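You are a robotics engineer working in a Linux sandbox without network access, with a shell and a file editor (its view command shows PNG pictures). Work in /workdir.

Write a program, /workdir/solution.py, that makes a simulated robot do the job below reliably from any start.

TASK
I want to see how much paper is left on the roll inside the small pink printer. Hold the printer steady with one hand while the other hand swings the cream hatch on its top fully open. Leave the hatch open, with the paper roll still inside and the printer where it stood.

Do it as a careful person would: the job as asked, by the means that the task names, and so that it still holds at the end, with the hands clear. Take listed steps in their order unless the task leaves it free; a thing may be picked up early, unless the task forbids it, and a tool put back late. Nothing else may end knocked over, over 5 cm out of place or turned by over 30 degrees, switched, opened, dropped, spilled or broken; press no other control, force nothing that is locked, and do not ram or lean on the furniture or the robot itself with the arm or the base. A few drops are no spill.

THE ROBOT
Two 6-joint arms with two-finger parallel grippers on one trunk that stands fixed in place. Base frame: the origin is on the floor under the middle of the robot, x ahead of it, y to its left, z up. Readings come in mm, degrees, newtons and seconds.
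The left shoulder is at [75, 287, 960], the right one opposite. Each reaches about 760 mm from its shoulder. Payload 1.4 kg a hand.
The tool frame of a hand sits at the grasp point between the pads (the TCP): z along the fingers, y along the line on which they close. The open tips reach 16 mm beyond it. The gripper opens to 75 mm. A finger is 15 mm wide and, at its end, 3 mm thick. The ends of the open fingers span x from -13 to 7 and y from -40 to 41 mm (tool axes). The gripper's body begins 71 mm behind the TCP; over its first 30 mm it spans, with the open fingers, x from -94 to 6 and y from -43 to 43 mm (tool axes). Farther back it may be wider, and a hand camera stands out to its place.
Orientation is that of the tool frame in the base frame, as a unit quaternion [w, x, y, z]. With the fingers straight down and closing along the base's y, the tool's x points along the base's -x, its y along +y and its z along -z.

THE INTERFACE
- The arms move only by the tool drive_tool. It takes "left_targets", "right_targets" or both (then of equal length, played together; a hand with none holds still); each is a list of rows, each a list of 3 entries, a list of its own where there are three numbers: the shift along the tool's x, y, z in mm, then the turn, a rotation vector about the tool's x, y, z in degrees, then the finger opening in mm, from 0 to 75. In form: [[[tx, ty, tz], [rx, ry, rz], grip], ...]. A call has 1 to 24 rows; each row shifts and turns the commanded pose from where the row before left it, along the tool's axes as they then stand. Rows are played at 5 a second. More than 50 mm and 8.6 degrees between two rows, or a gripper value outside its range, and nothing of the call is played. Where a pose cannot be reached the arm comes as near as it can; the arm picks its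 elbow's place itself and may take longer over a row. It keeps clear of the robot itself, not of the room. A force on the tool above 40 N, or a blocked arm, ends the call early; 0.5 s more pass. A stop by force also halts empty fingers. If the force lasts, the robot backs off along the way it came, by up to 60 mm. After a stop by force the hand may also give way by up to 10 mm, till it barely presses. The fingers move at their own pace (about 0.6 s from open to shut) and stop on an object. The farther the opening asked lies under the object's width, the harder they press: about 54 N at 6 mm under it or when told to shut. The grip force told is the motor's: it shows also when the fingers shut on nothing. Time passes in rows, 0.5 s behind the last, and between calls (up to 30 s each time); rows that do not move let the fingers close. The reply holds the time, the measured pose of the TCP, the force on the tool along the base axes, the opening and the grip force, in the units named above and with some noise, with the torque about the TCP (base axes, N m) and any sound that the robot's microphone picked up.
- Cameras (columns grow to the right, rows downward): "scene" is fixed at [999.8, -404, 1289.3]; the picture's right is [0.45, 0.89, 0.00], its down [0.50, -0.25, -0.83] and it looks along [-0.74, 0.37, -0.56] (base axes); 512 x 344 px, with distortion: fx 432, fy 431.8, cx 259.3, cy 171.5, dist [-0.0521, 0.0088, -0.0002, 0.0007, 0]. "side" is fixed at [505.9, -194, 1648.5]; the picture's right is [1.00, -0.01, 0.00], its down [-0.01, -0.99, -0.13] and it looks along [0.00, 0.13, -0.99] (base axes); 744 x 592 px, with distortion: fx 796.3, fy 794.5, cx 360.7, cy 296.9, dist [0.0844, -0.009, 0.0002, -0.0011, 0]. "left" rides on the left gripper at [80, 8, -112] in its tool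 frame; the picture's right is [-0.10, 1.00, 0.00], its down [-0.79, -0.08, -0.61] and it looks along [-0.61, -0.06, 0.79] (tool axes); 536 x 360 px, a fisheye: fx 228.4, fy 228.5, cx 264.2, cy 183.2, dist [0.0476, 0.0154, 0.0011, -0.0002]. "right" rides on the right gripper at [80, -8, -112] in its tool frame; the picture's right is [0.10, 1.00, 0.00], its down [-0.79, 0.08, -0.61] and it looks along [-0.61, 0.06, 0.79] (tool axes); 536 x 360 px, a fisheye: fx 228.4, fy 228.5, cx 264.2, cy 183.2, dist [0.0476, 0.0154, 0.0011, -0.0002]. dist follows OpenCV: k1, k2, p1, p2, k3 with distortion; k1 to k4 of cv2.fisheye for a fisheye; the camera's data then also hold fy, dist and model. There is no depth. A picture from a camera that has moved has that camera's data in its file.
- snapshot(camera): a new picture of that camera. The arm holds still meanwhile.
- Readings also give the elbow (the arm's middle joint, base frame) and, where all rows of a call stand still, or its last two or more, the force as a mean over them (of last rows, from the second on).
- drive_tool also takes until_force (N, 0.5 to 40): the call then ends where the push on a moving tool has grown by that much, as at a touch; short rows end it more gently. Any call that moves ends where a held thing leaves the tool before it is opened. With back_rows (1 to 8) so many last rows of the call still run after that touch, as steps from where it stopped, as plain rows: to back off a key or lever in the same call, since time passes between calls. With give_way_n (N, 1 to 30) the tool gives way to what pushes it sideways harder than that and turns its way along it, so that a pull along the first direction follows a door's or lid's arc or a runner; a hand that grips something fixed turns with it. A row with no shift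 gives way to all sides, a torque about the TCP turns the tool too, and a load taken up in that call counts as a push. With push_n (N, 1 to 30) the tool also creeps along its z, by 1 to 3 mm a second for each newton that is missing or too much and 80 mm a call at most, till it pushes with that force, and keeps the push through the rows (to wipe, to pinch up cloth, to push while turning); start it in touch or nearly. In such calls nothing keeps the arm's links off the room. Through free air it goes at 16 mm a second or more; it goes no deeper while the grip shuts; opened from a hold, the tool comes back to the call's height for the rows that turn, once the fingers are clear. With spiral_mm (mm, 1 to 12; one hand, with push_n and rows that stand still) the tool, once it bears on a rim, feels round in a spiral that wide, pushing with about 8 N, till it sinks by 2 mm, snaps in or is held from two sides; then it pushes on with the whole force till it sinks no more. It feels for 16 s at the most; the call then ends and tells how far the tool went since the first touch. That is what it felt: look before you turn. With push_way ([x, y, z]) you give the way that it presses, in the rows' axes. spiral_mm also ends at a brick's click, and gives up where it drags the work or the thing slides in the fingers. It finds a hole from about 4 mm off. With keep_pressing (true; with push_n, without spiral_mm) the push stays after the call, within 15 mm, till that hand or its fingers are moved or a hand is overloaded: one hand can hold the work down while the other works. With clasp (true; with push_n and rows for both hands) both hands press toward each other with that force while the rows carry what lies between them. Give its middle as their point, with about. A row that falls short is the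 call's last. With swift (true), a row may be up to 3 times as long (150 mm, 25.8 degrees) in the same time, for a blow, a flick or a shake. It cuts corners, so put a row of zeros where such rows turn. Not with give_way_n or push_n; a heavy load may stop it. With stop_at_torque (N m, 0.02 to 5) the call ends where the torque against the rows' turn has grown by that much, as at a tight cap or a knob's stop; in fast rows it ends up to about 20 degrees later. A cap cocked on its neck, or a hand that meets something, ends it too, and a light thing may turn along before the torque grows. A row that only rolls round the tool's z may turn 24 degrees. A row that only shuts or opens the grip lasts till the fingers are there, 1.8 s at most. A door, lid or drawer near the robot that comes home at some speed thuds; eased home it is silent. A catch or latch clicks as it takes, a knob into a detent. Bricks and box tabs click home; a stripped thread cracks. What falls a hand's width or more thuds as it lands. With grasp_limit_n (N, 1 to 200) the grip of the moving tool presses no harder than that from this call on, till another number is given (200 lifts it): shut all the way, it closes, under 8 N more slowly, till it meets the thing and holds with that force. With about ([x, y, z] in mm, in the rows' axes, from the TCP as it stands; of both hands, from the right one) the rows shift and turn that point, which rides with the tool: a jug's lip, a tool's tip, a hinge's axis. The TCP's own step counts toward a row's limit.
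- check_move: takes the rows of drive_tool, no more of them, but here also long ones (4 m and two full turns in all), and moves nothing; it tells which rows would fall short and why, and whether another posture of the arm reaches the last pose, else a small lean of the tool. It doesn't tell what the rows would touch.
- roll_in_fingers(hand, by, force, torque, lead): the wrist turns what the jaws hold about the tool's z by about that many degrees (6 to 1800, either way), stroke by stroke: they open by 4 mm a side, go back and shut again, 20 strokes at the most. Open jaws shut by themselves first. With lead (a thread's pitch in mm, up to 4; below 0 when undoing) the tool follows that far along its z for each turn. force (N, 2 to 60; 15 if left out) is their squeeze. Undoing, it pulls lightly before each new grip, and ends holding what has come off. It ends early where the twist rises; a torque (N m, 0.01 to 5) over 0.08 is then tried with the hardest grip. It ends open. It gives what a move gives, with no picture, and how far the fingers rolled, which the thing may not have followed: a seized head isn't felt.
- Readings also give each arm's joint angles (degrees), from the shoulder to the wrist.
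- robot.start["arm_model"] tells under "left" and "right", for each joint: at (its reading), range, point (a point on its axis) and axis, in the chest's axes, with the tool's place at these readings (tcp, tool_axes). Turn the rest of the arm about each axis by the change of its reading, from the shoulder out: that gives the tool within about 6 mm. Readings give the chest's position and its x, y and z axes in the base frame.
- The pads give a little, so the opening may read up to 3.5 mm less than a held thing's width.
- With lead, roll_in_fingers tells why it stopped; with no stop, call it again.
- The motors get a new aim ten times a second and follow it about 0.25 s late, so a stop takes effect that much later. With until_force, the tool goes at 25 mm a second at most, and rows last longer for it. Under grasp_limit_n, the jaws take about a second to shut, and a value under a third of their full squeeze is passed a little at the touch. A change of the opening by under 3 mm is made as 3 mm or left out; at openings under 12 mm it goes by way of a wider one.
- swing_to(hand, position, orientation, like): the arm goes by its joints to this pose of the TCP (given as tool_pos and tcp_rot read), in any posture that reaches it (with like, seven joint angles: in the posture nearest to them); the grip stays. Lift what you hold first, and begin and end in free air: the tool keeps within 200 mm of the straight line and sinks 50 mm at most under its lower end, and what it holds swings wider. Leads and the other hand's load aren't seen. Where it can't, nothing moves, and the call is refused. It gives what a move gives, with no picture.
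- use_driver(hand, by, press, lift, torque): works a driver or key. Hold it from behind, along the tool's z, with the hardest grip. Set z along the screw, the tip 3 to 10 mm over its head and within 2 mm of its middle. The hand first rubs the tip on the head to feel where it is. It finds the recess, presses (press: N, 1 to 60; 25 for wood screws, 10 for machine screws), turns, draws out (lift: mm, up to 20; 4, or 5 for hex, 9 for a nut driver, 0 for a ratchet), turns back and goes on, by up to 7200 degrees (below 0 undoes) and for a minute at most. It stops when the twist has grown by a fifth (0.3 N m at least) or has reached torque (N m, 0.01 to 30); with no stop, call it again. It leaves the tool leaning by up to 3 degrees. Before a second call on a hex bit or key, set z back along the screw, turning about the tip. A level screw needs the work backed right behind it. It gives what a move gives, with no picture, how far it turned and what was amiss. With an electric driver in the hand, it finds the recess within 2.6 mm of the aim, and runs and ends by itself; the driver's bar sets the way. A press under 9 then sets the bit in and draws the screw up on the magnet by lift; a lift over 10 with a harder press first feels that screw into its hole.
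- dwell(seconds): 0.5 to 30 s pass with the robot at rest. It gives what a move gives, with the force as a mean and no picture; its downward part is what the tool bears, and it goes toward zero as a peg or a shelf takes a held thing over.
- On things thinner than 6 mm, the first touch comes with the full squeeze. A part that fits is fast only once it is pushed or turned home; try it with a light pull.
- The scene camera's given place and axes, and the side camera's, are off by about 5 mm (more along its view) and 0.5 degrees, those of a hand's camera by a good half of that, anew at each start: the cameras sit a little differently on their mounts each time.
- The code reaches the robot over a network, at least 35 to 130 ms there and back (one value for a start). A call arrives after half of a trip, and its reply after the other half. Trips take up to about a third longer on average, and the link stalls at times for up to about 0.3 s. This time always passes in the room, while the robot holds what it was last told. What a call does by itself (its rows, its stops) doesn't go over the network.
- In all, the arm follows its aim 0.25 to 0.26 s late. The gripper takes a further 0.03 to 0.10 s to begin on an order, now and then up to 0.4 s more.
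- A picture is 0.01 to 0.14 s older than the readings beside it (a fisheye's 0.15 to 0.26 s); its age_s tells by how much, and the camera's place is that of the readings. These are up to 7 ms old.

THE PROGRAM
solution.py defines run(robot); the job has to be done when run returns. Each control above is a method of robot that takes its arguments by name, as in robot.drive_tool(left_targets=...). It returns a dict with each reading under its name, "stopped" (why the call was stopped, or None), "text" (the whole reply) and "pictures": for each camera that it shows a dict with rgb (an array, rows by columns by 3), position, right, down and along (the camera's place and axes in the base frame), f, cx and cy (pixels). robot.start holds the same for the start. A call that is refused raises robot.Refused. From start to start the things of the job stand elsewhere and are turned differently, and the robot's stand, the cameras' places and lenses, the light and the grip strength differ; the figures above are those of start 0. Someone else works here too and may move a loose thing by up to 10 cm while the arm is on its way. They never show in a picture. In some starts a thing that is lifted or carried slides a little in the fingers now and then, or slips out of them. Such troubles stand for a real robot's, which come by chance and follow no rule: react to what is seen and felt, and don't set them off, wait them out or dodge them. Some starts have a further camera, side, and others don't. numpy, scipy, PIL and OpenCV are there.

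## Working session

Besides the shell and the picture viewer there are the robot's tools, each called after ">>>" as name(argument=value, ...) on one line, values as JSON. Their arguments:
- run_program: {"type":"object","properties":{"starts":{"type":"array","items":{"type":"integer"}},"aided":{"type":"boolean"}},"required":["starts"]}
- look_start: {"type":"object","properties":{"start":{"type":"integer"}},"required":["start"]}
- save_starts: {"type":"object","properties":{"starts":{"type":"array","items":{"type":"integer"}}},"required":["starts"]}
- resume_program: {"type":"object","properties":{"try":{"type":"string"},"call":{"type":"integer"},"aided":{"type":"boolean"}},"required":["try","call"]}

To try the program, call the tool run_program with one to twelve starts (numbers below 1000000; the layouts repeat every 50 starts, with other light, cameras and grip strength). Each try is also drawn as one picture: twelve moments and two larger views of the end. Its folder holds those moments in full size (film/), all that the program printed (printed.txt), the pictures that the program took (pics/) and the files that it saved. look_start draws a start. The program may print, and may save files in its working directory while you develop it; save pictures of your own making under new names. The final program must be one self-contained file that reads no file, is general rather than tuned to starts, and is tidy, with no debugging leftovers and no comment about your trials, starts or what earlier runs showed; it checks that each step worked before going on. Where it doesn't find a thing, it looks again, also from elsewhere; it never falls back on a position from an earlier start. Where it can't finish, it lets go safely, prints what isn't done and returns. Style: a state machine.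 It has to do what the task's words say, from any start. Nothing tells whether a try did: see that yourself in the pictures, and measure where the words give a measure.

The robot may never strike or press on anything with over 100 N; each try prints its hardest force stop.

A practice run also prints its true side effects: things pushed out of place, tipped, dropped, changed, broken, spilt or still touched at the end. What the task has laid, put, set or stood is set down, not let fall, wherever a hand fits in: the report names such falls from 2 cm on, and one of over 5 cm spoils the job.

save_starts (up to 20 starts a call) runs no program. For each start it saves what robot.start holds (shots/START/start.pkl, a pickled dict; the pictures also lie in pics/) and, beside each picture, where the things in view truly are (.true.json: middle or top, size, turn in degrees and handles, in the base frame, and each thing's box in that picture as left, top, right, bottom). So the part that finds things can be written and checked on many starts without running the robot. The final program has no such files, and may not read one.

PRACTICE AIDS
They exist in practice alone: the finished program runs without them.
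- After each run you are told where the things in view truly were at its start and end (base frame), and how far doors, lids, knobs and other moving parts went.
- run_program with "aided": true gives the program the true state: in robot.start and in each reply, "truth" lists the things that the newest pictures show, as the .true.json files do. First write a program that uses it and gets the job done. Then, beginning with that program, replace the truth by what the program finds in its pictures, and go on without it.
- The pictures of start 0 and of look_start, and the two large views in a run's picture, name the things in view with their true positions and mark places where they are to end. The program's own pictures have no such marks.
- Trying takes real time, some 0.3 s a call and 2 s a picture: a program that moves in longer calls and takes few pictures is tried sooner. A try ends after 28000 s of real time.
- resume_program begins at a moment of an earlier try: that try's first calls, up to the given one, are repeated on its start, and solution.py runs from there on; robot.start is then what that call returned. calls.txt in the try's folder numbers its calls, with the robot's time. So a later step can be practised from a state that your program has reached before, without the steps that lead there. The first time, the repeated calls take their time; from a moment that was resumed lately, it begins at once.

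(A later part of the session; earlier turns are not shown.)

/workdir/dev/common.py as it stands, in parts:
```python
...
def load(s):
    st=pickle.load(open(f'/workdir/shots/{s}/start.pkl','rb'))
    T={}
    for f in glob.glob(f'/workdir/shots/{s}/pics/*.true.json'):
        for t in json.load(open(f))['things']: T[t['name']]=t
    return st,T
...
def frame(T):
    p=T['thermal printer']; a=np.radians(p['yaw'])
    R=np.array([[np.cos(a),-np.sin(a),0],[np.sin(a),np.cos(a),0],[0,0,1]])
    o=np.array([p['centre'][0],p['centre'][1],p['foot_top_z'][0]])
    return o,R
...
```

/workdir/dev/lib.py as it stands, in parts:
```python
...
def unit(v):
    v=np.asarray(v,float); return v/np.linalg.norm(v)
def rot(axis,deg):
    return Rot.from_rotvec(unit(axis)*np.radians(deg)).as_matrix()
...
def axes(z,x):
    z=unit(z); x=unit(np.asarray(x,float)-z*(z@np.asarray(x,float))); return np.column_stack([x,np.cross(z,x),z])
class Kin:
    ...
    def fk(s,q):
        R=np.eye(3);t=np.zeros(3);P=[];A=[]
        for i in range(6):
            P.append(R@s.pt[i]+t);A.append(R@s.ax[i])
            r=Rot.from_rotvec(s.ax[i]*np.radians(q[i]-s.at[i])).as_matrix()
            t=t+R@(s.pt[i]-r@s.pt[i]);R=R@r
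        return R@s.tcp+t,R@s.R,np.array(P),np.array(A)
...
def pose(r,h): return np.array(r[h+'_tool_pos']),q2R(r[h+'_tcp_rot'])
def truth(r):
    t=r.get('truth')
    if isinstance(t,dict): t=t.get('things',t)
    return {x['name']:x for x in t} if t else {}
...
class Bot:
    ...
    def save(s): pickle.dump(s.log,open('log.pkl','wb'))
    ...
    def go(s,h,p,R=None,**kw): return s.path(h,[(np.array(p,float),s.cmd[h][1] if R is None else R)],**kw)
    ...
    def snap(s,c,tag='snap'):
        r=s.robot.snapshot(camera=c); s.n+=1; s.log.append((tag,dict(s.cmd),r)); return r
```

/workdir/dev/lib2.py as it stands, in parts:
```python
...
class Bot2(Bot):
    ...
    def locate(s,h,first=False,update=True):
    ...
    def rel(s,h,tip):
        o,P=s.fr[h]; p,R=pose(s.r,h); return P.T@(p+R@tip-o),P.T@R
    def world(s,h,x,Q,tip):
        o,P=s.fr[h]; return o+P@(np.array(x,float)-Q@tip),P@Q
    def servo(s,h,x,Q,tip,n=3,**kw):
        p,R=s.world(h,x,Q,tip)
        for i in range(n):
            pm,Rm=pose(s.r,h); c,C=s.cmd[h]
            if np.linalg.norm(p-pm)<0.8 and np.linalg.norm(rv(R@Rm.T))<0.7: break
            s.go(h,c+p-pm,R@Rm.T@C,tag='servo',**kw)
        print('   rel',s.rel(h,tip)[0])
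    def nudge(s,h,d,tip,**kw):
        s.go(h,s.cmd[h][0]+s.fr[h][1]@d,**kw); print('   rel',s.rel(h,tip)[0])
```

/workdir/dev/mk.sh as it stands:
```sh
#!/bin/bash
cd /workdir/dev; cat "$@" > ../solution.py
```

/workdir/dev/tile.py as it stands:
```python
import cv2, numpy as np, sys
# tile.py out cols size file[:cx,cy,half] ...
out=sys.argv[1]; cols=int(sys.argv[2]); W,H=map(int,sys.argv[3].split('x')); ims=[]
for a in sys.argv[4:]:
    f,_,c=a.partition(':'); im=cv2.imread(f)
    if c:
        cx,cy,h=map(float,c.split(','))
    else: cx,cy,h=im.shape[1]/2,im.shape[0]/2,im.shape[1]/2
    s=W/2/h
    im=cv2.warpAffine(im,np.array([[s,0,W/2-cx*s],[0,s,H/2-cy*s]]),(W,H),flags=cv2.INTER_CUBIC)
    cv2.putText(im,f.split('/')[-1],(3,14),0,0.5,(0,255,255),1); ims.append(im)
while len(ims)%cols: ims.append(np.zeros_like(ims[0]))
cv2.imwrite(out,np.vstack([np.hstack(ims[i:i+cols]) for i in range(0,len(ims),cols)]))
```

View /workdir/dev/t.png

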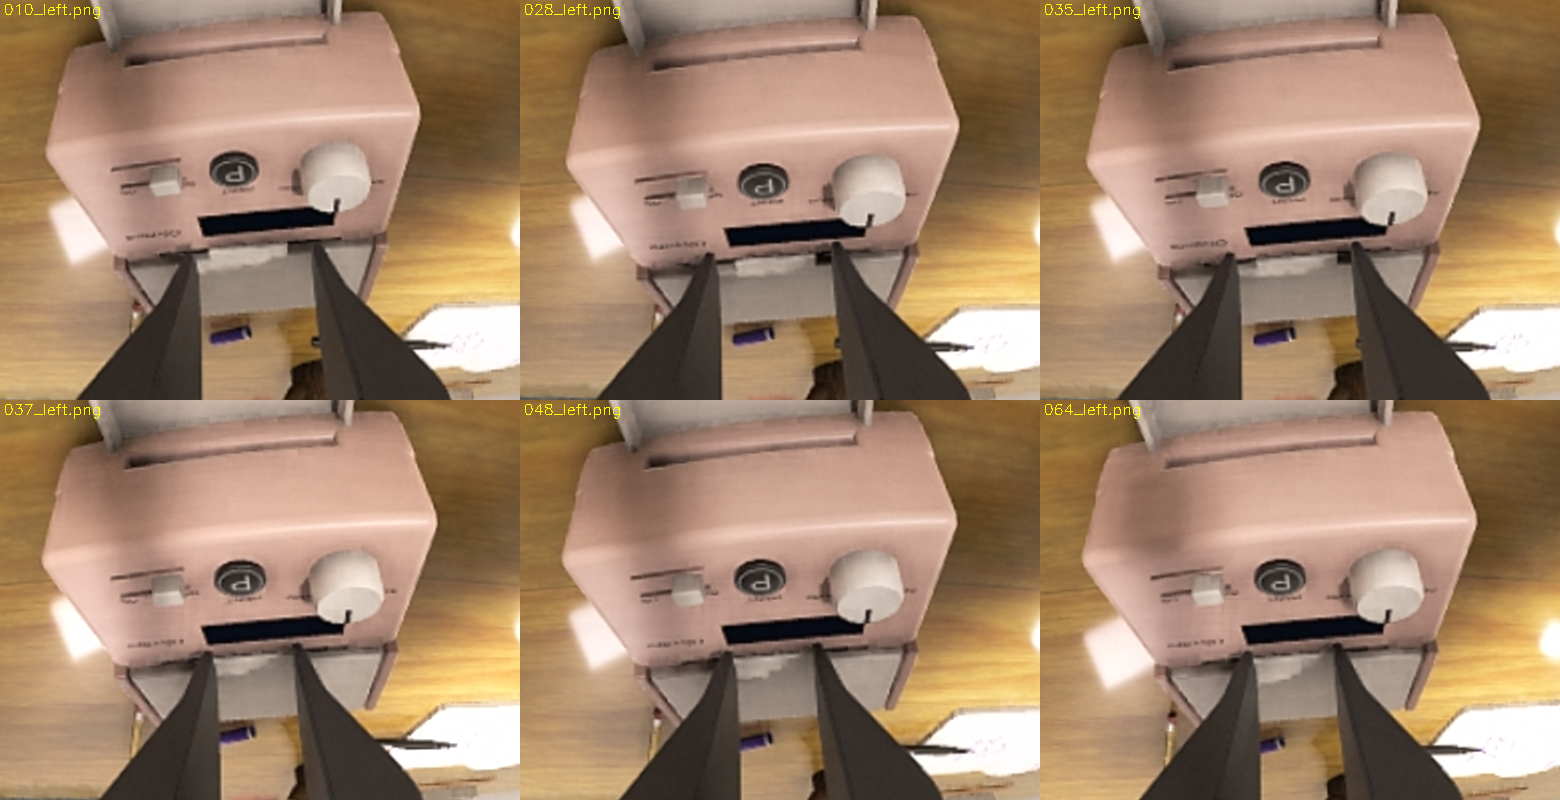

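```bash
cd /workdir/dev; cat > kin2.py <<'E'
def nrm(v): return v/np.maximum(np.linalg.norm(v,axis=-1,keepdims=True),1e-9)
def wrap(a): return (a+180)%360-180
class Chain:
    """closed-form IK, vectorised"""
    def __init__(s,start,hand):
        k=Kin(start,hand); s.k=k; s.rng=k.rng; s.base=k.pt[0]
        w=k.pt[5]+k.ax[5]*((k.pt[4]-k.pt[5])@k.ax[5]); s.wrist=k.R.T@(w-k.tcp)
        s.l4=np.linalg.norm(w-k.pt[3]); s.l2=np.linalg.norm(k.pt[2]-k.pt[1]); s.l3=np.linalg.norm(k.pt[3]-k.pt[2])
        s.sr=np.linalg.norm((k.pt[1]-k.pt[0])[:2]); s.sz=k.pt[1][2]-k.pt[0][2]
        rad=unit((w-s.base)*[1,1,0]); n=np.cross([0,0,1],rad); z=k.R[:,2]; a5=unit(np.cross(z,n))
        s.sign=np.sign([k.ax[0][2],k.ax[1]@n,k.ax[2]@n,k.ax[3]@n,k.ax[4]@a5,k.ax[5]@z]); s.zero=np.zeros(6)
        s.zero=k.at-s.solve(k.tcp[None],k.R[None])[0][0]
    def solve(s,p,R):
        w=p+R@s.wrist; rad=nrm((w-s.base)*[1,1,0]); up=np.array([0,0,1.]); n=np.cross(up,rad); z=R[...,2]
        dot=lambda a,b:(a*b).sum(-1)
        d=nrm(z-n*dot(z,n)[...,None]); a5=np.cross(d,n); j4=w-s.l4*d; sh=s.base+s.sr*rad+s.sz*up
        e=j4-sh; L=np.linalg.norm(e,axis=-1); slack=s.l2+s.l3-L; Lc=np.clip(L,30,s.l2+s.l3-1e-6)
        pitch=lambda v:np.arctan2(dot(v,rad),v[...,2])
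        A=np.arccos((s.l2**2+Lc**2-s.l3**2)/(2*s.l2*Lc)); B=np.pi-np.arccos((s.l2**2+s.l3**2-Lc**2)/(2*s.l2*s.l3))
        p2=pitch(e)-A; el=sh+s.l2*(np.sin(p2)[...,None]*rad+np.cos(p2)[...,None]*up)
        g=np.stack([np.arctan2(rad[...,1],rad[...,0]),p2,B,pitch(d)-p2-B,np.arctan2(dot(z,n),dot(z,d)),np.arctan2(dot(np.cross(a5,R[...,0]),z),dot(a5,R[...,0]))],-1)
        mid=s.rng.mean(1); q=mid+wrap(np.degrees(g)*s.sign+s.zero-mid)
        return q,slack,(sh,el,j4,w,a5,n)
    def balls(s,p,R,gap):
        q,slack,(sh,el,j4,w,a5,n)=s.solve(p,R); H=hand_balls(gap)
        C=[p[...,None,:]+np.einsum('...ij,kj->...ki',R,H[:,:3])]
        arm=[(w+40*a5,36),(w+70*a5,38),(j4+15*n,42),(j4-15*n,42),((w+j4)/2+15*a5,40)]+[(j4+u*(el-j4),42) for u in (.2,.4,.6,.8,1)]
        C.append(np.stack([a for a,_ in arm],-2))
        return np.concatenate(C,-2),np.r_[H[:,3],[r for _,r in arm]]
def hand_balls(gap):
    B=[]
    for sg in (-1,1):
        for x,z,r in ((0,11,6),(-1,1,7),(-12,1,7),(-2,-13,9),(-15,-13,9),(-27,-13,9),(-4,-29,11),(-22,-29,11),(-41,-29,11),(-7,-48,15),(-32,-48,15),(-58,-48,15)):
            B.append([x,sg*(gap/2+max(1,(8-z)*.2)),z,r])
    for x in (-10,-44,-78):
        for y in (-30,0,30): B.append([x,y,-72,20])
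    for z in (-100,-125,-150,-175): B.append([-44,0,z,34])
    B+=[[80,0,-115,24],[50,0,-115,14],[25,0,-115,14],[0,0,-115,14]]
    return np.array(B,float)
def gapbetween(A,ra,B,rb):
    return (np.linalg.norm(A[...,:,None,:]-B[...,None,:,:],axis=-1)-ra[:,None]-rb[None,:]).min((-1,-2))
def aim(az,tilt,roll):
    """tool pointing toward azimuth az, tilt from the vertical; roll 0 = camera low"""
    t=np.radians(tilt); return rot([0,0,1],az)@axes([np.sin(t),0,-np.cos(t)],[-np.cos(t),0,-np.sin(t)])@rot([0,0,1],roll)
E
cat > t.py <<'E'
from common import *
for f in ('lib.py','kin2.py'): exec(open(f).read())
st,T=load(8); C={h:Chain(st,h) for h in ('left','right')}
L=pickle.load(open('../runs/004_start8/log.pkl','rb'))
for i,(tag,cmd,r) in enumerate(L):
    if 'clock' in r:
        print(i+1,[abs(C[h].solve(*pose(r,h))[0]-np.array(r[h+'_joint angles'])[[0,1,3,4,5,6]]).max().round(1) for h in C],gapbetween(*C['left'].balls(*pose(r,'left'),75),*C['right'].balls(*pose(r,'right'),75)).round())
st,T=load(24); C={h:Chain(st,h) for h in ('left','right')}; o,P=frame(T)
Q=P@aim(90,30,0); p=o+P@[0,21,52]-Q@[6,0,16.5]; A=C['left'].balls(p,Q,40)
for az in (150,180):
  for tilt in (45,55):
    for roll in (-90,0,90):
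        Q=P@aim(az,tilt,roll); p=o+P@[40,10,52]-Q@[0,0,16.5]; print(az,tilt,roll,*C['right'].solve(p,Q)[:2],gapbetween(*A,*C['right'].balls(p,Q,0)))
E
python3 t.py
```

```text
1 [np.float64(0.1), np.float64(0.1)] 56.0
3 [np.float64(0.1), np.float64(0.1)] 50.0
5 [np.float64(0.1), np.float64(0.1)] 57.0
7 [np.float64(0.1), np.float64(0.2)] 69.0
9 [np.float64(0.1), np.float64(0.1)] 71.0
11 [np.float64(0.1), np.float64(0.1)] 64.0
13 [np.float64(0.1), np.float64(0.1)] 26.0
15 [np.float64(0.1), np.float64(0.2)] -4.0
17 [np.float64(0.1), np.float64(0.1)] -4.0
19 [np.float64(0.1), np.float64(0.0)] 215.0
20 [np.float64(0.2), np.float64(0.2)] 16.0
22 [np.float64(0.1), np.float64(0.2)] 37.0
24 [np.float64(0.1), np.float64(0.0)] 61.0
26 [np.float64(0.2), np.float64(0.1)] 72.0
28 [np.float64(0.2), np.float64(0.1)] 88.0
30 [np.float64(0.1), np.float64(0.1)] 50.0
32 [np.float64(0.3), np.float64(0.1)] 74.0
34 [np.float64(0.1), np.float64(0.1)] 67.0
36 [np.float64(0.1), np.float64(0.1)] 209.0
150 45 -90 [  27.94   36.95  112.5    -6.47   62.32 -121.65] 180.09875171520883 2.027362643927532
150 45 0 [ 26.33  41.58  94.64   7.46  61.36 -33.12] 123.3554002065323 -23.64912822014768
150 45 90 [19.69 47.59 91.17  8.14 57.58 50.55] 113.41942552009391 11.362564167275522
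150 55 -90 [  25.93   39.07  119.76  -25.04   55.98 -118.21] 205.54324948482036 10.319826508182345
150 55 0 [ 23.96  40.29 104.73 -10.27  54.57 -29.89] 154.31317406065108 -13.653097389594063
150 55 90 [17.71 48.19 99.12 -9.08 50.26 54.39] 136.75260244111257 14.912473536300485
180 45 -90 [  20.69   48.08   87.37   33.11   46.18 -163.71] 102.91914894031504 12.224552613691806
180 45 0 [ 23.18  55.39  65.82  45.03  46.72 -70.35] 52.39286245350144 -20.134904296196257
180 45 90 [18.78 71.59 41.06 57.71 45.83 13.68] 14.604716194435696 13.704516153953051
180 55 -90 [  18.09   50.21   89.98   27.1    36.02 -164.43] 110.08334332172558 14.605945973848062
180 55 0 [ 20.19  55.22  70.98  38.31  36.53 -70.98] 63.063162242576084 -4.317548636258394
180 55 90 [16.59 71.87 46.21 51.24 35.71 13.06] 20.590102521124777 14.605945973848062
```

```bash
cd /workdir/dev; cat > quiet.py <<'E'
import builtins as _b
_log=open('log.txt','w',buffering=1)
def print(*a,**k): _b.print(*a,**k,file=_log)
E
cat > e4.py <<'E'
def run(robot):
    b=Bot2(robot); tip=np.array([0,0,16.5]); h='right'
    b.go('left',[300,330,1000])
    Q=aim(150,50,90)
    b.go(h,*b.world(h,[55,5,110],Q,tip),grip=0,hold=2); b.locate(h,True)
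    b.go(h,*b.world(h,[40,10,70],Q,tip),hold=2); b.locate(h)
    b.servo(h,[40,10,60],Q,tip); b.locate(h)
    for i in range(3):
        b.nudge(h,[0,0,-8],tip,hold=2); b.locate(h)
    b.nudge(h,[0,0,-25],tip,hold=2,step=5); b.locate(h)
    h='left'; tip=np.array([6,0,16.5]); Q=aim(90,30,0)
    b.go(h,*b.world(h,[-30,10,130],Q,tip),grip=40,hold=2)
    b.go(h,*b.world(h,[0,15,90],Q,tip),grip=40,hold=2); b.locate(h,True)
    b.go(h,*b.world(h,[0,18,70],Q,tip),hold=2); b.locate(h)
    b.servo(h,[0,15,62],Q,tip); b.locate(h)
    for i in range(3):
        b.nudge(h,[0,0,-6],tip,hold=2); b.locate(h)
    for i in range(3):
        b.nudge(h,[0,2,0],tip,hold=2); b.locate(h)
    b.nudge(h,[0,0,0],tip,grip=0,hold=3); b.locate(h); b.snap('scene')
    b.nudge(h,[0,0,12],tip,hold=2)
    for i in range(24):
        x=b.rel(h,np.array([0,0,16.5]))[0]; a=np.arctan2(x[2]-53,86-x[1])
        b.nudge(h,[0,7*np.sin(a),7*np.cos(a)],tip,hold=2); T=truth(b.snap('scene'))
        print('   T',T['thermal printer lid']['now'],[T['thermal printer'][k] for k in ('centre','yaw','tilt')],b.r['right_force'])
        if i%3==0: b.snap(h)
        if T['thermal printer lid']['now']>103 or b.r[h+'_opening']<15: break
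    b.nudge(h,[0,0,0],tip,grip=45,hold=3); b.snap('scene')
    b.nudge(h,[0,0,40],tip,hold=3); b.snap('scene')
    b.nudge('right',[0,0,100],tip,hold=3)
    b.save()
E
./mk.sh quiet.py lib.py vis0.py lib2.py kin2.py e4.py
cat > lg.sh <<'E'
#!/bin/bash
sed -e 's/rerr=\[[^]]*\]//' -e 's/ p=\[[^]]*\]//' -e 's/ y=\[[^]]*\]//' -e 's/  */ /g' -e 's/stop=None//' -e 's/\.0,/,/g' /workdir/runs/$1/log.txt
E
chmod +x lg.sh
```

```text
(no output)
```

>>> run_program(starts=[24], aided=true)

```text
start 24: the program ran to its end; ended at 39 s after 50 calls; force stops 0; side effects: none; picture: runs/006_start24/film.png
truly, at the start (base frame, mm): thermal printer middle [484.0, 30.0, 778.0], turned -81.0 degrees; thermal printer lid middle [541.0, 39.0, 805.0], turned to -0.0 degrees (shut 0.0, open 105.0); thermal printer design dial middle [467.0, 56.0, 807.0], turned to -0.0 degrees (shut -45.0, open 45.0); thermal printer power switch middle [471.0, 9.0, 805.0], slid to 0.0 (shut 0.0, open 10.0); print key middle [470.0, 28.0, 802.0], slid to -0.0 (shut 0.0, open 2.0)
truly, at the end (base frame, mm): thermal printer middle [485.0, 31.0, 778.0], turned -81.0 degrees; thermal printer lid middle [541.0, 40.0, 805.0], turned to -0.0 degrees (shut 0.0, open 105.0); print key middle [470.0, 28.0, 802.0], slid to -0.0 (shut 0.0, open 2.0); thermal printer design dial middle [467.0, 56.0, 807.0], turned to -0.0 degrees (shut -45.0, open 45.0); thermal printer power switch middle [471.0, 9.0, 805.0], slid to 0.0 (shut 0.0, open 10.0); paper roll middle [537.0, 39.0, 779.0], turned -81.0 degrees; purple pen cap middle [751.0, 38.0, 755.0], turned 32.0 degrees; pencil middle [760.0, -50.0, 754.0], turned -12.0 degrees; purple-ink brush pen middle [778.0, 192.0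, 761.0], turned -1.0 degrees; magenta gel pen cap middle [858.0, 153.0, 885.0], turned 67.0 degrees; black fineliner cap middle [869.0, 129.0, 879.0], turned 64.0 degrees; magenta gel pen middle [868.0, 154.0, 827.0], turned 67.0 degrees; black fineliner middle [876.0, 136.0, 824.0], turned 64.0 degrees; pink highlighter cap middle [875.0, 185.0, 866.0], turned 77.0 degrees; october page middle [805.0, 279.0, 757.0], turned to -0.0 degrees (shut 0.0, open 178.0); bullet journal middle [805.0, 280.0, 753.0], turned -90.0 degrees
truly, parts that move: thermal printer lid turns from 0 (shut) to 105 (open) degrees: -0 at the start, -0 to -0 on the way, -0 at the end; thermal printer design dial turns from -45 (shut) to 45 (open) degrees: -0 at the start, -0 to -0 on the way, -0 at the end; thermal printer power switch slides from 0 (shut) to 10 (open) mm: 0 at the start, 0 to 0 on the way, 0 at the end; print key slides from 0 (shut) to 2 (open) mm: -0 at the start, -0 to -0 on the way, -0 at the end; october page turns from 0 (shut) to 178 (open) degrees: -0 at the start, -0 to -0 on the way, -0 at the end; blank page turns from 0 (shut) to 178 (open) degrees: -0 at the start, -0 to -0 on the way, -0 at the end
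```

```bash
cd /workdir/dev; ./lg.sh 006_start24 | grep -v '^ rel' | cut -c1-120; cd ../runs/006_start24/pics; f=($(ls *left.png)); g=($(ls *right.png)); k=($(ls *scene.png)); python3 /workdir/dev/tile.py /workdir/dev/t.png 3 520x400 ${g[-1]}:268,160,200 ${f[-2]}:268,160,200 ${k[1]}:256,200,170
```

```text
#1 t=1.4 left err=[0.1 0.7 0.8] F=[-3.1, -2.2, -1.8] open=74.9 g=0.0  lid=-0.0
#2 t=3.8 right err=[-2.21 -2.16 2.49] F=[-4, 0.7, 1.1] open=0.0 g=41.6  lid=-0.0
 locate right good=0.88 shift=[-0.23 2.34 -3.42] rot=[-3.11 0.73 1.75] tip=[ 56.76 -2.02 115.23] -0.0 [[484, 30, 778.0],
#4 t=5.3 right err=[-1.57 -3.06 3. ] F=[-4.2, -1.8, 1.1] open=0.0 g=42.4  lid=-0.0
 locate right good=0.84 shift=[-1.62 0.62 0.78] rot=[-0.09 0.09 0.29] tip=[44.26 6.91 72.16] -0.0 [[484, 30, 778.0], -81
#6 servo t=6.2 right err=[-1.63 -2.17 3.28] F=[-6.5, -2.6, 2.0] open=0.0 g=42.2  lid=-0.0
#7 servo t=7.0 right err=[ 1.21 -0.38 5.16] F=[0.8, -1.1, 1.0] open=0.0 g=42.8  lid=-0.0
#8 servo t=7.7 right err=[2.36 0.61 5.93] F=[1.7, 0.8, -1.1] open=0.0 g=42.4  lid=-0.0
 locate right good=0.80 shift=[0.2 0.27 0.36] rot=[0.05 0.08 0.09] tip=[38.91 10.96 60.61] -0.0 [[484, 30, 778.0], -81, 
#10 t=9.0 right err=[2.21 0.14 9.32] F=[-1.1, -0.7, 1.9] open=0.0 g=42.3  lid=-0.0
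 locate right good=0.82 shift=[ 0.27 0.36 -0.24] rot=[ 0.01 -0.03 -0.01] tip=[39.04 10.21 56.21] -0.0 [[484, 30, 778.0],
#12 t=10.3 right err=[ 3.76 0.97 14.71] F=[-1.6, -0.3, 3.7] open=0.0 g=42.1  lid=-0.0
 locate right good=0.80 shift=[-0.18 -0.01 -0.29] rot=[-0.03 -0.15 -0.08] tip=[38.51 11.73 53.95] -0.0 [[484, 30, 778.0]
#14 t=11.6 right err=[ 6.91 3.42 21.9 ] F=[-2.7, -1.4, 4.9] open=0.0 g=42.7  lid=-0.0
 locate right good=0.80 shift=[-0.08 0.13 -0.35] rot=[-0.07 0.04 0.06] tip=[36.21 14.72 54. ] -0.0 [[484, 31, 778.0], -8
#16 t=13.7 right err=[13.35 9.07 44.45] F=[-4.8, -3.4, 9.7] open=0.0 g=41.8  lid=-0.0
 locate right good=0.77 shift=[-0.02 0.39 -1.47] rot=[-0. -0.49 0.03] tip=[30.57 20.33 53.96] -0.0 [[484, 31, 778.0], -8
#18 t=16.5 left err=[-1.17 1.88 2.31] F=[-4.5, 4.1, -0.6] open=40.1 g=0.1  lid=-0.0
#19 t=17.9 left err=[-2.6 3.33 2.01] F=[-5, 4.3, 0.2] open=40.1 g=0.1  lid=-0.0
 locate left good=0.85 shift=[-0.73 -0.47 -0.86] rot=[0.43 0.78 0.14] tip=[-5.86 16.46 95.8 ] -0.0 [[484, 31, 778.0], -8
#21 t=19.3 left err=[1.57 0.17 7.55] F=[1.5, -0.1, 1.7] open=40.1 g=0.0  lid=-0.0
 locate left good=0.83 shift=[-0.54 0.05 0.24] rot=[0.01 0.13 0.03] tip=[ 0.45 24.91 80.37] -0.0 [[484, 31, 778.0], -81,
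#23 servo t=20.1 left err=[1.67 1.49 6.47] F=[-1.5, 1.9, 2.1] open=40.1 g=0.0  lid=-0.0
#24 servo t=20.9 left err=[-0.02 1.8 2.8 ] F=[-5.5, 5, -0.4] open=40.1 g=0.1  lid=-0.0
#25 servo t=21.6 left err=[-0.51 1.22 1.12] F=[1.2, -0.2, -1.1] open=40.1 g=0.0  lid=-0.0
 locate left good=0.74 shift=[0.92 0.02 0.57] rot=[0.02 0.08 0.12] tip=[-0.38 19.6 62.75] -0.0 [[484, 31, 778.0], -81, 0
#27 t=22.9 left err=[ 1.35 -0.09 7.12] F=[0, 0.4, 1.3] open=40.1 g=0.0  lid=-0.0
 locate left good=0.74 shift=[-0.61 -0.12 -0.53] rot=[-0.15 0.2 0.21] tip=[ 1.63 21.53 63.34] -0.0 [[484, 31, 778.0], -8
#29 t=24.2 left err=[ 1.43 -0.12 7.52] F=[-1.3, 1, 1.9] open=40.1 g=0.1  lid=-0.0
 locate left good=0.69 shift=[-0.12 0.04 0.11] rot=[ 0.07 -0.04 0.02] tip=[ 1.79 21.57 57.63] -0.0 [[484, 31, 778.0], -8
#31 t=25.5 left err=[ 1.71 -0.34 12.72] F=[0.3, -0.7, 4.8] open=40.1 g=1.0  lid=-0.0
 locate left good=0.69 shift=[-0.01 0.17 -0.22] rot=[-0. 0.11 0.05] tip=[ 1.94 21.71 57.08] -0.0 [[484, 31, 778.0], -81,
#33 t=26.8 left err=[ 0.22 0.43 12.5 ] F=[-4.3, 2.1, 4.5] open=40.1 g=0.3  lid=-0.0
 locate left good=0.68 shift=[-0.98 0.62 -0.25] rot=[-0.03 -0.01 0.17] tip=[ 1.97 21.69 57.1 ] -0.0 [[484, 31, 778.0], -
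#35 t=28.0 left err=[-1.47 0.39 12.39] F=[-6.3, 3.1, 4.5] open=40.1 g=0.1  lid=-0.0
 locate left good=0.69 shift=[-0.22 0.28 -0.06] rot=[-0.01 0.02 -0.08] tip=[ 2. 21.71 57.04] -0.0 [[484, 31, 778.0], -81
#37 t=29.3 left err=[-2.95 0.36 12.28] F=[-5.1, 3.4, 3.8] open=40.1 g=0.0  lid=-0.0
 locate left good=0.68 shift=[-0.3 0.31 -0.09] rot=[-0.13 -0.08 0.13] tip=[ 2.13 21.85 56.99] -0.0 [[484, 31, 778.0], -8
#39 t=31.0 left err=[-2.15 1.76 12.28] F=[-5.3, 3, 3.8] open=26.9 g=55.0  lid=-0.0
 locate left good=0.75 shift=[ 0.55 -0.62 0.01] rot=[ 0.07 -0.11 -0.34] tip=[ 0.15 23.52 57. ] -0.0 [[484, 31, 778.0], -
#42 t=32.7 left err=[-0.82 0.69 4.48] F=[1.9, -1.6, 0.2] open=0.0 g=41.7 stop=stopped in row 3 (left hand): the held thi
#43 t=33.9 left err=[-4.53 2.82 -2.86] F=[-0.4, -0.7, -1.4] open=0.0 g=41.3  lid=-0.0
 T -0.0 [[485, 31, 778.0], -81, 0] [1.2, 0.3, -0.1]
#46 t=35.8 left err=[-4.33 3.02 -2.66] F=[1.9, -0.6, -0.2] open=45.1 g=0.1  lid=-0.0
#48 t=37.4 left err=[-4.72 2.4 -5.95] F=[0.3, -0.4, -1.3] open=45.1 g=0.0  lid=-0.0
#50 t=39.2 right err=[ 1.6 -2.46 24.21] F=[-0.1, -0.6, -3.3] open=0.0 g=42.5  lid=-0.0
```

View /workdir/dev/t.png

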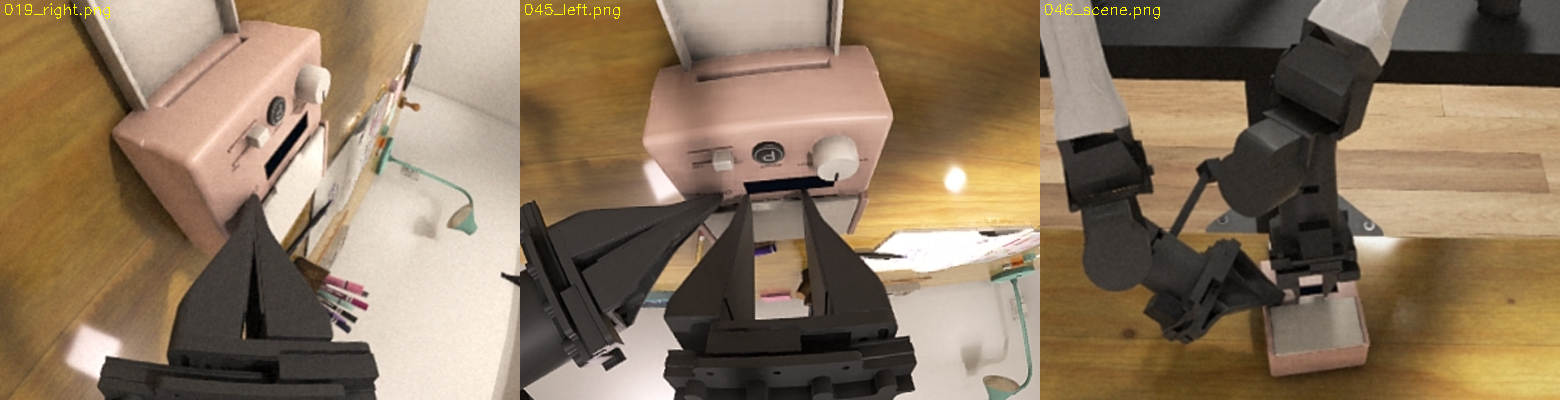

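```bash
cd /workdir/dev; cat > stiff.py <<'E'
from common import *
import sys
for f in ('lib.py','kin2.py'): exec(open(f).read())
for run in sys.argv[1:]:
    st,T=load(int(run.split('start')[1])); C={h:Chain(st,h) for h in ('left','right')}
    L=pickle.load(open(f'../runs/{run}/log.pkl','rb'))
    for h in C:
        D=[];TT=[]
        for i,(tag,cmd,r) in enumerate(L):
            if r['stopped'] or any('out of reach' in k for k in r): break
            if 'clock' in r:
                qc=C[h].solve(*cmd[h])[0]; q=np.array(r[h+'_joint angles'])[[0,1,3,4,5,6]]
                p,R,P,A=C[h].k.fk(q); J=np.vstack([np.cross(A,p-P).T/1000,A.T]); tau=J.T@np.r_[r[h+'_force'],r[h+'_torque']]
                D.append(np.radians(q-qc)); TT.append(tau)
        D=np.array(D);TT=np.array(TT); k=(D*TT).sum(0)/(D*D).sum(0)
        print(run,h,len(D),'K',k,'res',(TT-D*k).std(0),'dq med',np.degrees(np.median(abs(D),0)),'max',np.degrees(abs(D).max(0)))
E
python3 stiff.py 003_start0 004_start24 005_start24 006_start24; grep -a -o 'stop=stopped.*' ../runs/006_start24/log.txt
```

```text
003_start0 left 40 K [67.82 22.55 21.45 49.15 -5.01  3.31] res [0.16 0.25 0.41 0.23 0.07 0.04] dq med [0.13 0.46 0.18 0.42 0.6  0.48] max [0.23 0.6  0.71 0.42 0.6  0.48]
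003_start0 right 40 K [ 23.79  13.15  88.47 -41.96  14.52  13.48] res [0.53 0.51 0.46 0.46 0.33 0.11] dq med [0.12 0.5  0.47 0.45 0.59 0.48] max [0.3  1.3  1.46 1.25 0.7  0.68]
004_start24 left 13 K [ -8.82 -14.11  75.43 -53.45  14.49  28.79] res [0.19 0.45 0.56 0.79 0.11 0.11] dq med [0.15 0.4  0.17 0.06 0.08 0.15] max [0.27 1.34 1.42 0.74 0.53 0.47]
004_start24 right 13 K [ -6.82   9.64  42.08  61.54 -13.31  11.43] res [0.28 0.36 0.81 0.79 0.1  0.08] dq med [0.22 0.11 0.15 0.35 0.1  0.02] max [0.22 1.1  1.04 0.57 0.6  0.61]
005_start24 left 34 K [-23.9   61.71 122.46  17.99  10.18  11.56] res [0.33 1.28 0.83 1.11 0.11 0.13] dq med [0.1  1.1  0.66 0.63 0.25 0.24] max [0.31 2.72 1.68 1.92 0.42 0.66]
005_start24 right 34 K [  14.82  -71.49   93.72 -275.31    3.02    9.72] res [0.12 0.14 0.18 0.16 0.09 0.03] dq med [0.03 0.19 0.47 0.12 0.41 0.33] max [0.03 0.19 0.77 0.12 0.41 0.33]
006_start24 left 23 K [67.03 36.63 92.84 50.3  -5.34 10.14] res [0.21 0.59 0.69 0.61 0.09 0.09] dq med [0.13 0.49 0.14 0.13 0.28 0.33] max [0.37 1.85 0.86 1.17 0.66 0.36]
006_start24 right 23 K [-12.1   66.9   87.64   4.22  16.88  12.48] res [0.4  0.39 0.42 0.26 0.23 0.05] dq med [0.51 3.26 0.72 2.4  4.6  1.17] max [0.51 3.36 0.82 2.5  4.6  1.17]
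stop=stopped in row 3 (left hand): the held thing left the tool; the commanded pose is now the measured one lid=-0.0
```

```bash
cd /workdir/dev; cat > stiff2.py <<'E'
from common import *
import sys
for f in ('lib.py','kin2.py'): exec(open(f).read())
for run,h,ids in (('006_start24','right',(10,12,14,16)),('005_start24','left',(14,18,20,22,24,54,56,58,60,62))):
    st,T=load(int(run.split('start')[1])); C=Chain(st,h)
    L=pickle.load(open(f'../runs/{run}/log.pkl','rb'))
    for i in ids:
        tag,cmd,r=L[i-1]
        qc=C.solve(*cmd[h])[0]; q=np.array(r[h+'_joint angles'])[[0,1,3,4,5,6]]
        p,R,P,A=C.k.fk(q); J=np.vstack([np.cross(A,p-P).T/1000,A.T]); tau=J.T@np.r_[r[h+'_force'],r[h+'_torque']]
        Jt=np.cross(A,p+R@[0,0,17]-P).T/1000
        out=[]
        for k4 in (10,20,40):
            K=np.array([80,80,80,k4,10,10]); t=K*np.radians(q-qc); w=1/np.array([.5,.7,.7,.15,.1,.1]); F=np.linalg.lstsq(Jt.T*w[:,None],t*w,rcond=None)[0]; out+=[F.round(1),np.linalg.norm((Jt.T@F-t)*w).round(1)]
        print(i,'dq',q-qc,'tau',tau,*out)
E
python3 stiff2.py
```

```text
10 dq [-0.19 -1.    0.08  0.17 -0.33  0.3 ] tau [-0.02 -0.71 -0.12  0.07 -0.26  0.07] [-0.4 -1.4  1.6] 1.4 [-0.5 -1.5  1.6] 1.4 [-0.7 -1.6  1.6] 1.5
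12 dq [-0.21 -1.55 -0.03  0.14 -0.54  0.27] tau [ 0.27 -1.46 -0.44  0.04 -0.5   0.19] [-0.5 -1.9  2.4] 2.0 [-0.6 -2.   2.4] 2.1 [-0.8 -2.1  2.4] 2.1
14 dq [-0.24 -1.92 -0.18 -0.82 -1.55  0.35] tau [ 0.16 -1.92 -0.42  0.07 -0.71  0.13] [-0.6 -1.8  3.7] 1.8 [-0.1 -1.4  3.8] 1.8 [ 0.8 -0.5  3.9] 2.0
16 dq [-0.51 -3.36 -0.72 -2.4  -4.6   1.17] tau [-0.07 -3.94 -1.01 -0.08 -1.41  0.26] [-1.6 -3.3  8.1] 1.8 [-0.3 -2.   8.4] 2.1 [2.3 0.4 9.1] 4.5
14 dq [-0.07 -0.82 -0.36  0.47 -0.12 -0.36] tau [ 0.2  -0.67 -0.46 -0.1  -0.02 -0.05] [-1.1  0.2  2.4] 0.9 [-1.4  0.4  2.6] 0.9 [-2.   0.7  2.9] 0.9
18 dq [-0.16 -1.23 -0.39  0.7  -0.11 -0.34] tau [ 0.38 -2.35 -2.13 -0.88 -0.02  0.06] [-1.5  0.4  3.4] 1.2 [-2.   0.6  3.6] 1.2 [-3.   1.   4.1] 1.3
20 dq [-0.15 -1.49 -0.64  1.11 -0.01 -0.34] tau [ 0.4  -3.24 -2.67 -0.99  0.01  0.09] [-2.   0.5  4.4] 1.3 [-2.8  0.9  4.8] 1.4 [-4.3  1.6  5.5] 1.8
22 dq [-0.15 -1.75 -0.67  1.42  0.09 -0.33] tau [-0.   -3.49 -2.76 -0.99  0.14  0.1 ] [-2.5  0.7  5.2] 1.3 [-3.4  1.2  5.7] 1.5 [-5.4  2.1  6.6] 2.1
24 dq [-0.14 -2.02 -0.9   1.92  0.09 -0.33] tau [ 0.31 -3.78 -2.88 -0.96  0.06  0.1 ] [-3.1  0.9  6.3] 1.5 [-4.4  1.5  6.9] 1.9 [-7.   2.7  8.2] 2.8
54 dq [ 0.02  1.52  1.51  0.69 -0.37 -0.07] tau [-0.15  3.26  3.01  1.36 -0.08 -0.11] [ 0.6  0.2 -4.9] 1.3 [ 0.1  0.4 -4.7] 1.2 [-0.8  0.9 -4.3] 0.9
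56 dq [ 0.01  1.77  1.33  0.62 -0.37 -0.08] tau [-0.05  3.29  2.8   1.12 -0.13 -0.08] [ 0.7  0.2 -5.3] 1.0 [ 0.3  0.4 -5.1] 0.8 [-0.5  0.8 -4.8] 0.6
58 dq [-0.    2.    1.27  0.64 -0.37 -0.09] tau [-0.47  2.89  1.98  0.51  0.02 -0.06] [ 0.9  0.2 -5.8] 0.8 [ 0.5  0.4 -5.6] 0.7 [-0.4  0.8 -5.2] 0.6
60 dq [-0.01  2.2   1.15  0.75 -0.38 -0.1 ] tau [-0.13  3.09  2.5   0.93 -0.08 -0.07] [ 0.9  0.2 -6.1] 0.8 [ 0.4  0.5 -5.9] 0.8 [-0.5  1.  -5.5] 0.9
62 dq [-0.01  1.4   0.75  0.65 -0.38 -0.2 ] tau [ 0.11  1.65  1.24  0.45 -0.17 -0.  ] [ 0.5  0.1 -3.9] 0.6 [ 0.1  0.3 -3.7] 0.5 [-0.8  0.7 -3.3] 0.5
```

```bash
cd /workdir/dev; cat > lib3.py <<'E'
KJ=np.array([80,80,80,10,10,10.]); TIP=np.array([0,0,17.5]); DEAD=np.array([.12,.6,.5,.35,.3,.3])
class Bot3(Bot2):
    def __init__(s,robot):
        Bot2.__init__(s,robot); s.C={h:Chain(robot.start,h) for h in s.cmd}
    def rec(s,r,tag):
        Bot2.rec(s,r,tag)
        for k in r:
            if 'reach' in k or 'sound' in k or 'heard' in k: print('   !!',k,r[k])
        if r['stopped']:
            for h in s.cmd:
                if h in r['stopped']: s.cmd[h]=pose(r,h)
    def q(s,h): return s.C[h].solve(*pose(s.r,h))[0]
    def jac(s,h,q):
        p,R,P,A=s.K[h].fk(q); return np.cross(A,p+R@TIP-P).T/1000,A.T
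    def loaded(s,h,q,F,M=(0,0,0)):
        Jv,Jw=s.jac(h,q); P=s.fr[h][1]
        return s.K[h].fk(q+np.degrees((Jv.T@(P@F)+Jw.T@(P@M))/KJ))[:2]
    def force(s,h):
        q=s.q(h); t=KJ*np.radians(s.C[h].solve(*s.cmd[h])[0]-q); w=1/np.array([.5,.7,.7,.15,.1,.1])
        return s.fr[h][1].T@np.linalg.lstsq(s.jac(h,q)[0].T*w[:,None],t*w,rcond=None)[0]
    def jservo(s,h,x,Q,n=5):
        qd=s.C[h].solve(*s.world(h,x,Q,TIP))[0]
        for i in range(n):
            e=qd-s.q(h); d=s.rel(h,TIP)[0]-x; print('   js',d,e,s.C[h].solve(*s.cmd[h])[0]-s.q(h))
            if np.linalg.norm(d*[1,1,.5])<0.8: break
            s.go(h,*s.K[h].fk(s.C[h].solve(*s.cmd[h])[0]+e)[:2],tag='servo')
E
cat > e5.py <<'E'
def run(robot):
    b=Bot3(robot); tip=TIP; h='right'
    b.go('left',[300,330,1000])
    Q=aim(150,50,90)
    b.go(h,*b.world(h,[55,5,110],Q,tip),grip=0,hold=2); b.locate(h,True)
    b.go(h,*b.world(h,[40,10,70],Q,tip),hold=2); b.locate(h)
    b.jservo(h,[39,10,60],Q); b.nudge(h,[0,0,-10],tip); q0=b.q(h)
    for F in (5,10,15,20):
        b.go(h,*b.loaded(h,q0,[0,0,-F]),hold=2,step=8); b.locate(h); print('   F',b.force(h))
    h='left'; Q=aim(90,30,0)
    b.go(h,*b.world(h,[-30,15,130],Q,tip),grip=40,hold=2)
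    b.go(h,*b.world(h,[0,20,90],Q,tip),grip=40,hold=2); b.locate(h,True)
    b.go(h,*b.world(h,[0,27,70],Q,tip),hold=2); b.locate(h)
    b.jservo(h,[0,28,64],Q); b.locate(h)
    b.nudge(h,[0,0,-15],tip,hold=2); b.locate(h)
    b.nudge(h,[0,0,0],tip,grip=0,hold=3); b.locate(h); b.snap('scene')
    F=0; last=0
    for i in range(24):
        x=b.rel(h,TIP)[0]; a=np.arctan2(x[2]-53,86-x[1]); 
        if a<last+0.1: F+=2
        last=a; qd=b.C[h].solve(*b.world(h,x,Q,TIP))[0]
        b.go(h,*b.loaded(h,qd,[0,F*np.sin(a),F*np.cos(a)]),hold=2,step=8); T=truth(b.snap('scene'))
        print('   T',F,b.force(h),b.rel(h,TIP)[0],T['thermal printer lid']['now'],[T['thermal printer'][k] for k in ('centre','yaw','tilt')])
        if i%2==0: b.snap(h)
        if T['thermal printer lid']['now']>103 or b.r[h+'_opening']<15 or F>22: break
    b.go(h,*pose(b.r,h))
    b.nudge(h,[0,0,0],tip,grip=45,hold=3); b.snap('scene')
    b.nudge(h,[0,0,40],tip,hold=3); b.snap('scene')
    b.go('right',*pose(b.r,'right'))
    b.nudge('right',[0,0,60],tip,hold=3)
    b.save()
E
./mk.sh quiet.py lib.py vis0.py lib2.py kin2.py lib3.py e5.py
```

```text
(no output)
```

>>> run_program(starts=[24], aided=true)

```text
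start 24: the program ran to its end; ended at 50 s after 63 calls; force stops 0; side effects: none; picture: runs/007_start24/film.png
truly, at the start (base frame, mm): thermal printer middle [484.0, 30.0, 778.0], turned -81.0 degrees; thermal printer lid middle [541.0, 39.0, 805.0], turned to -0.0 degrees (shut 0.0, open 105.0); thermal printer design dial middle [467.0, 56.0, 807.0], turned to -0.0 degrees (shut -45.0, open 45.0); thermal printer power switch middle [471.0, 9.0, 805.0], slid to 0.0 (shut 0.0, open 10.0); print key middle [470.0, 28.0, 802.0], slid to -0.0 (shut 0.0, open 2.0)
truly, at the end (base frame, mm): thermal printer middle [484.0, 31.0, 778.0], turned -81.0 degrees; thermal printer lid middle [578.0, 45.0, 831.0], turned to 104.1 degrees (shut 0.0, open 105.0); thermal printer power switch middle [471.0, 9.0, 805.0], slid to 0.0 (shut 0.0, open 10.0); print key middle [470.0, 28.0, 802.0], slid to -0.0 (shut 0.0, open 2.0); paper roll middle [538.0, 39.0, 779.0], turned -81.0 degrees; thermal printer design dial middle [467.0, 56.0, 807.0], turned to -0.0 degrees (shut -45.0, open 45.0); purple pen cap middle [751.0, 38.0, 755.0], turned 32.0 degrees; pencil middle [760.0, -50.0, 754.0], turned -12.0 degrees; magenta gel pen cap middle [858.0, 153.0, 885.0], turned 67.0 degrees; black fineliner cap middle [869.0, 129.0, 879.0], turned 64.0 degrees; purple-ink brush pen middle [778.0, 192.0, 761.0], turned -1.0 degrees; blue fineliner cap middle [893.0, 118.0, 879.0], turned 82.0 degrees; pink highlighter cap middle [875.0, 185.0, 866.0], turned 77.0 degrees; magenta gel pen middle [868.0, 154.0, 827.0], turned 67.0 degrees; black fineliner middle [876.0, 136.0, 824.0], turned 64.0 degrees; blue fineliner middle [894.0, 127.0, 824.0],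 turned 82.0 degrees
truly, parts that move: thermal printer lid turns from 0 (shut) to 105 (open) degrees: -0 at the start, -0 to 104.1 on the way, 104.1 at the end; thermal printer design dial turns from -45 (shut) to 45 (open) degrees: -0 at the start, -0 to -0 on the way, -0 at the end; thermal printer power switch slides from 0 (shut) to 10 (open) mm: 0 at the start, 0 to 0 on the way, 0 at the end; print key slides from 0 (shut) to 2 (open) mm: -0 at the start, -0 to -0 on the way, -0 at the end; october page turns from 0 (shut) to 178 (open) degrees: -0 at the start, -0 to -0 on the way, -0 at the end
```

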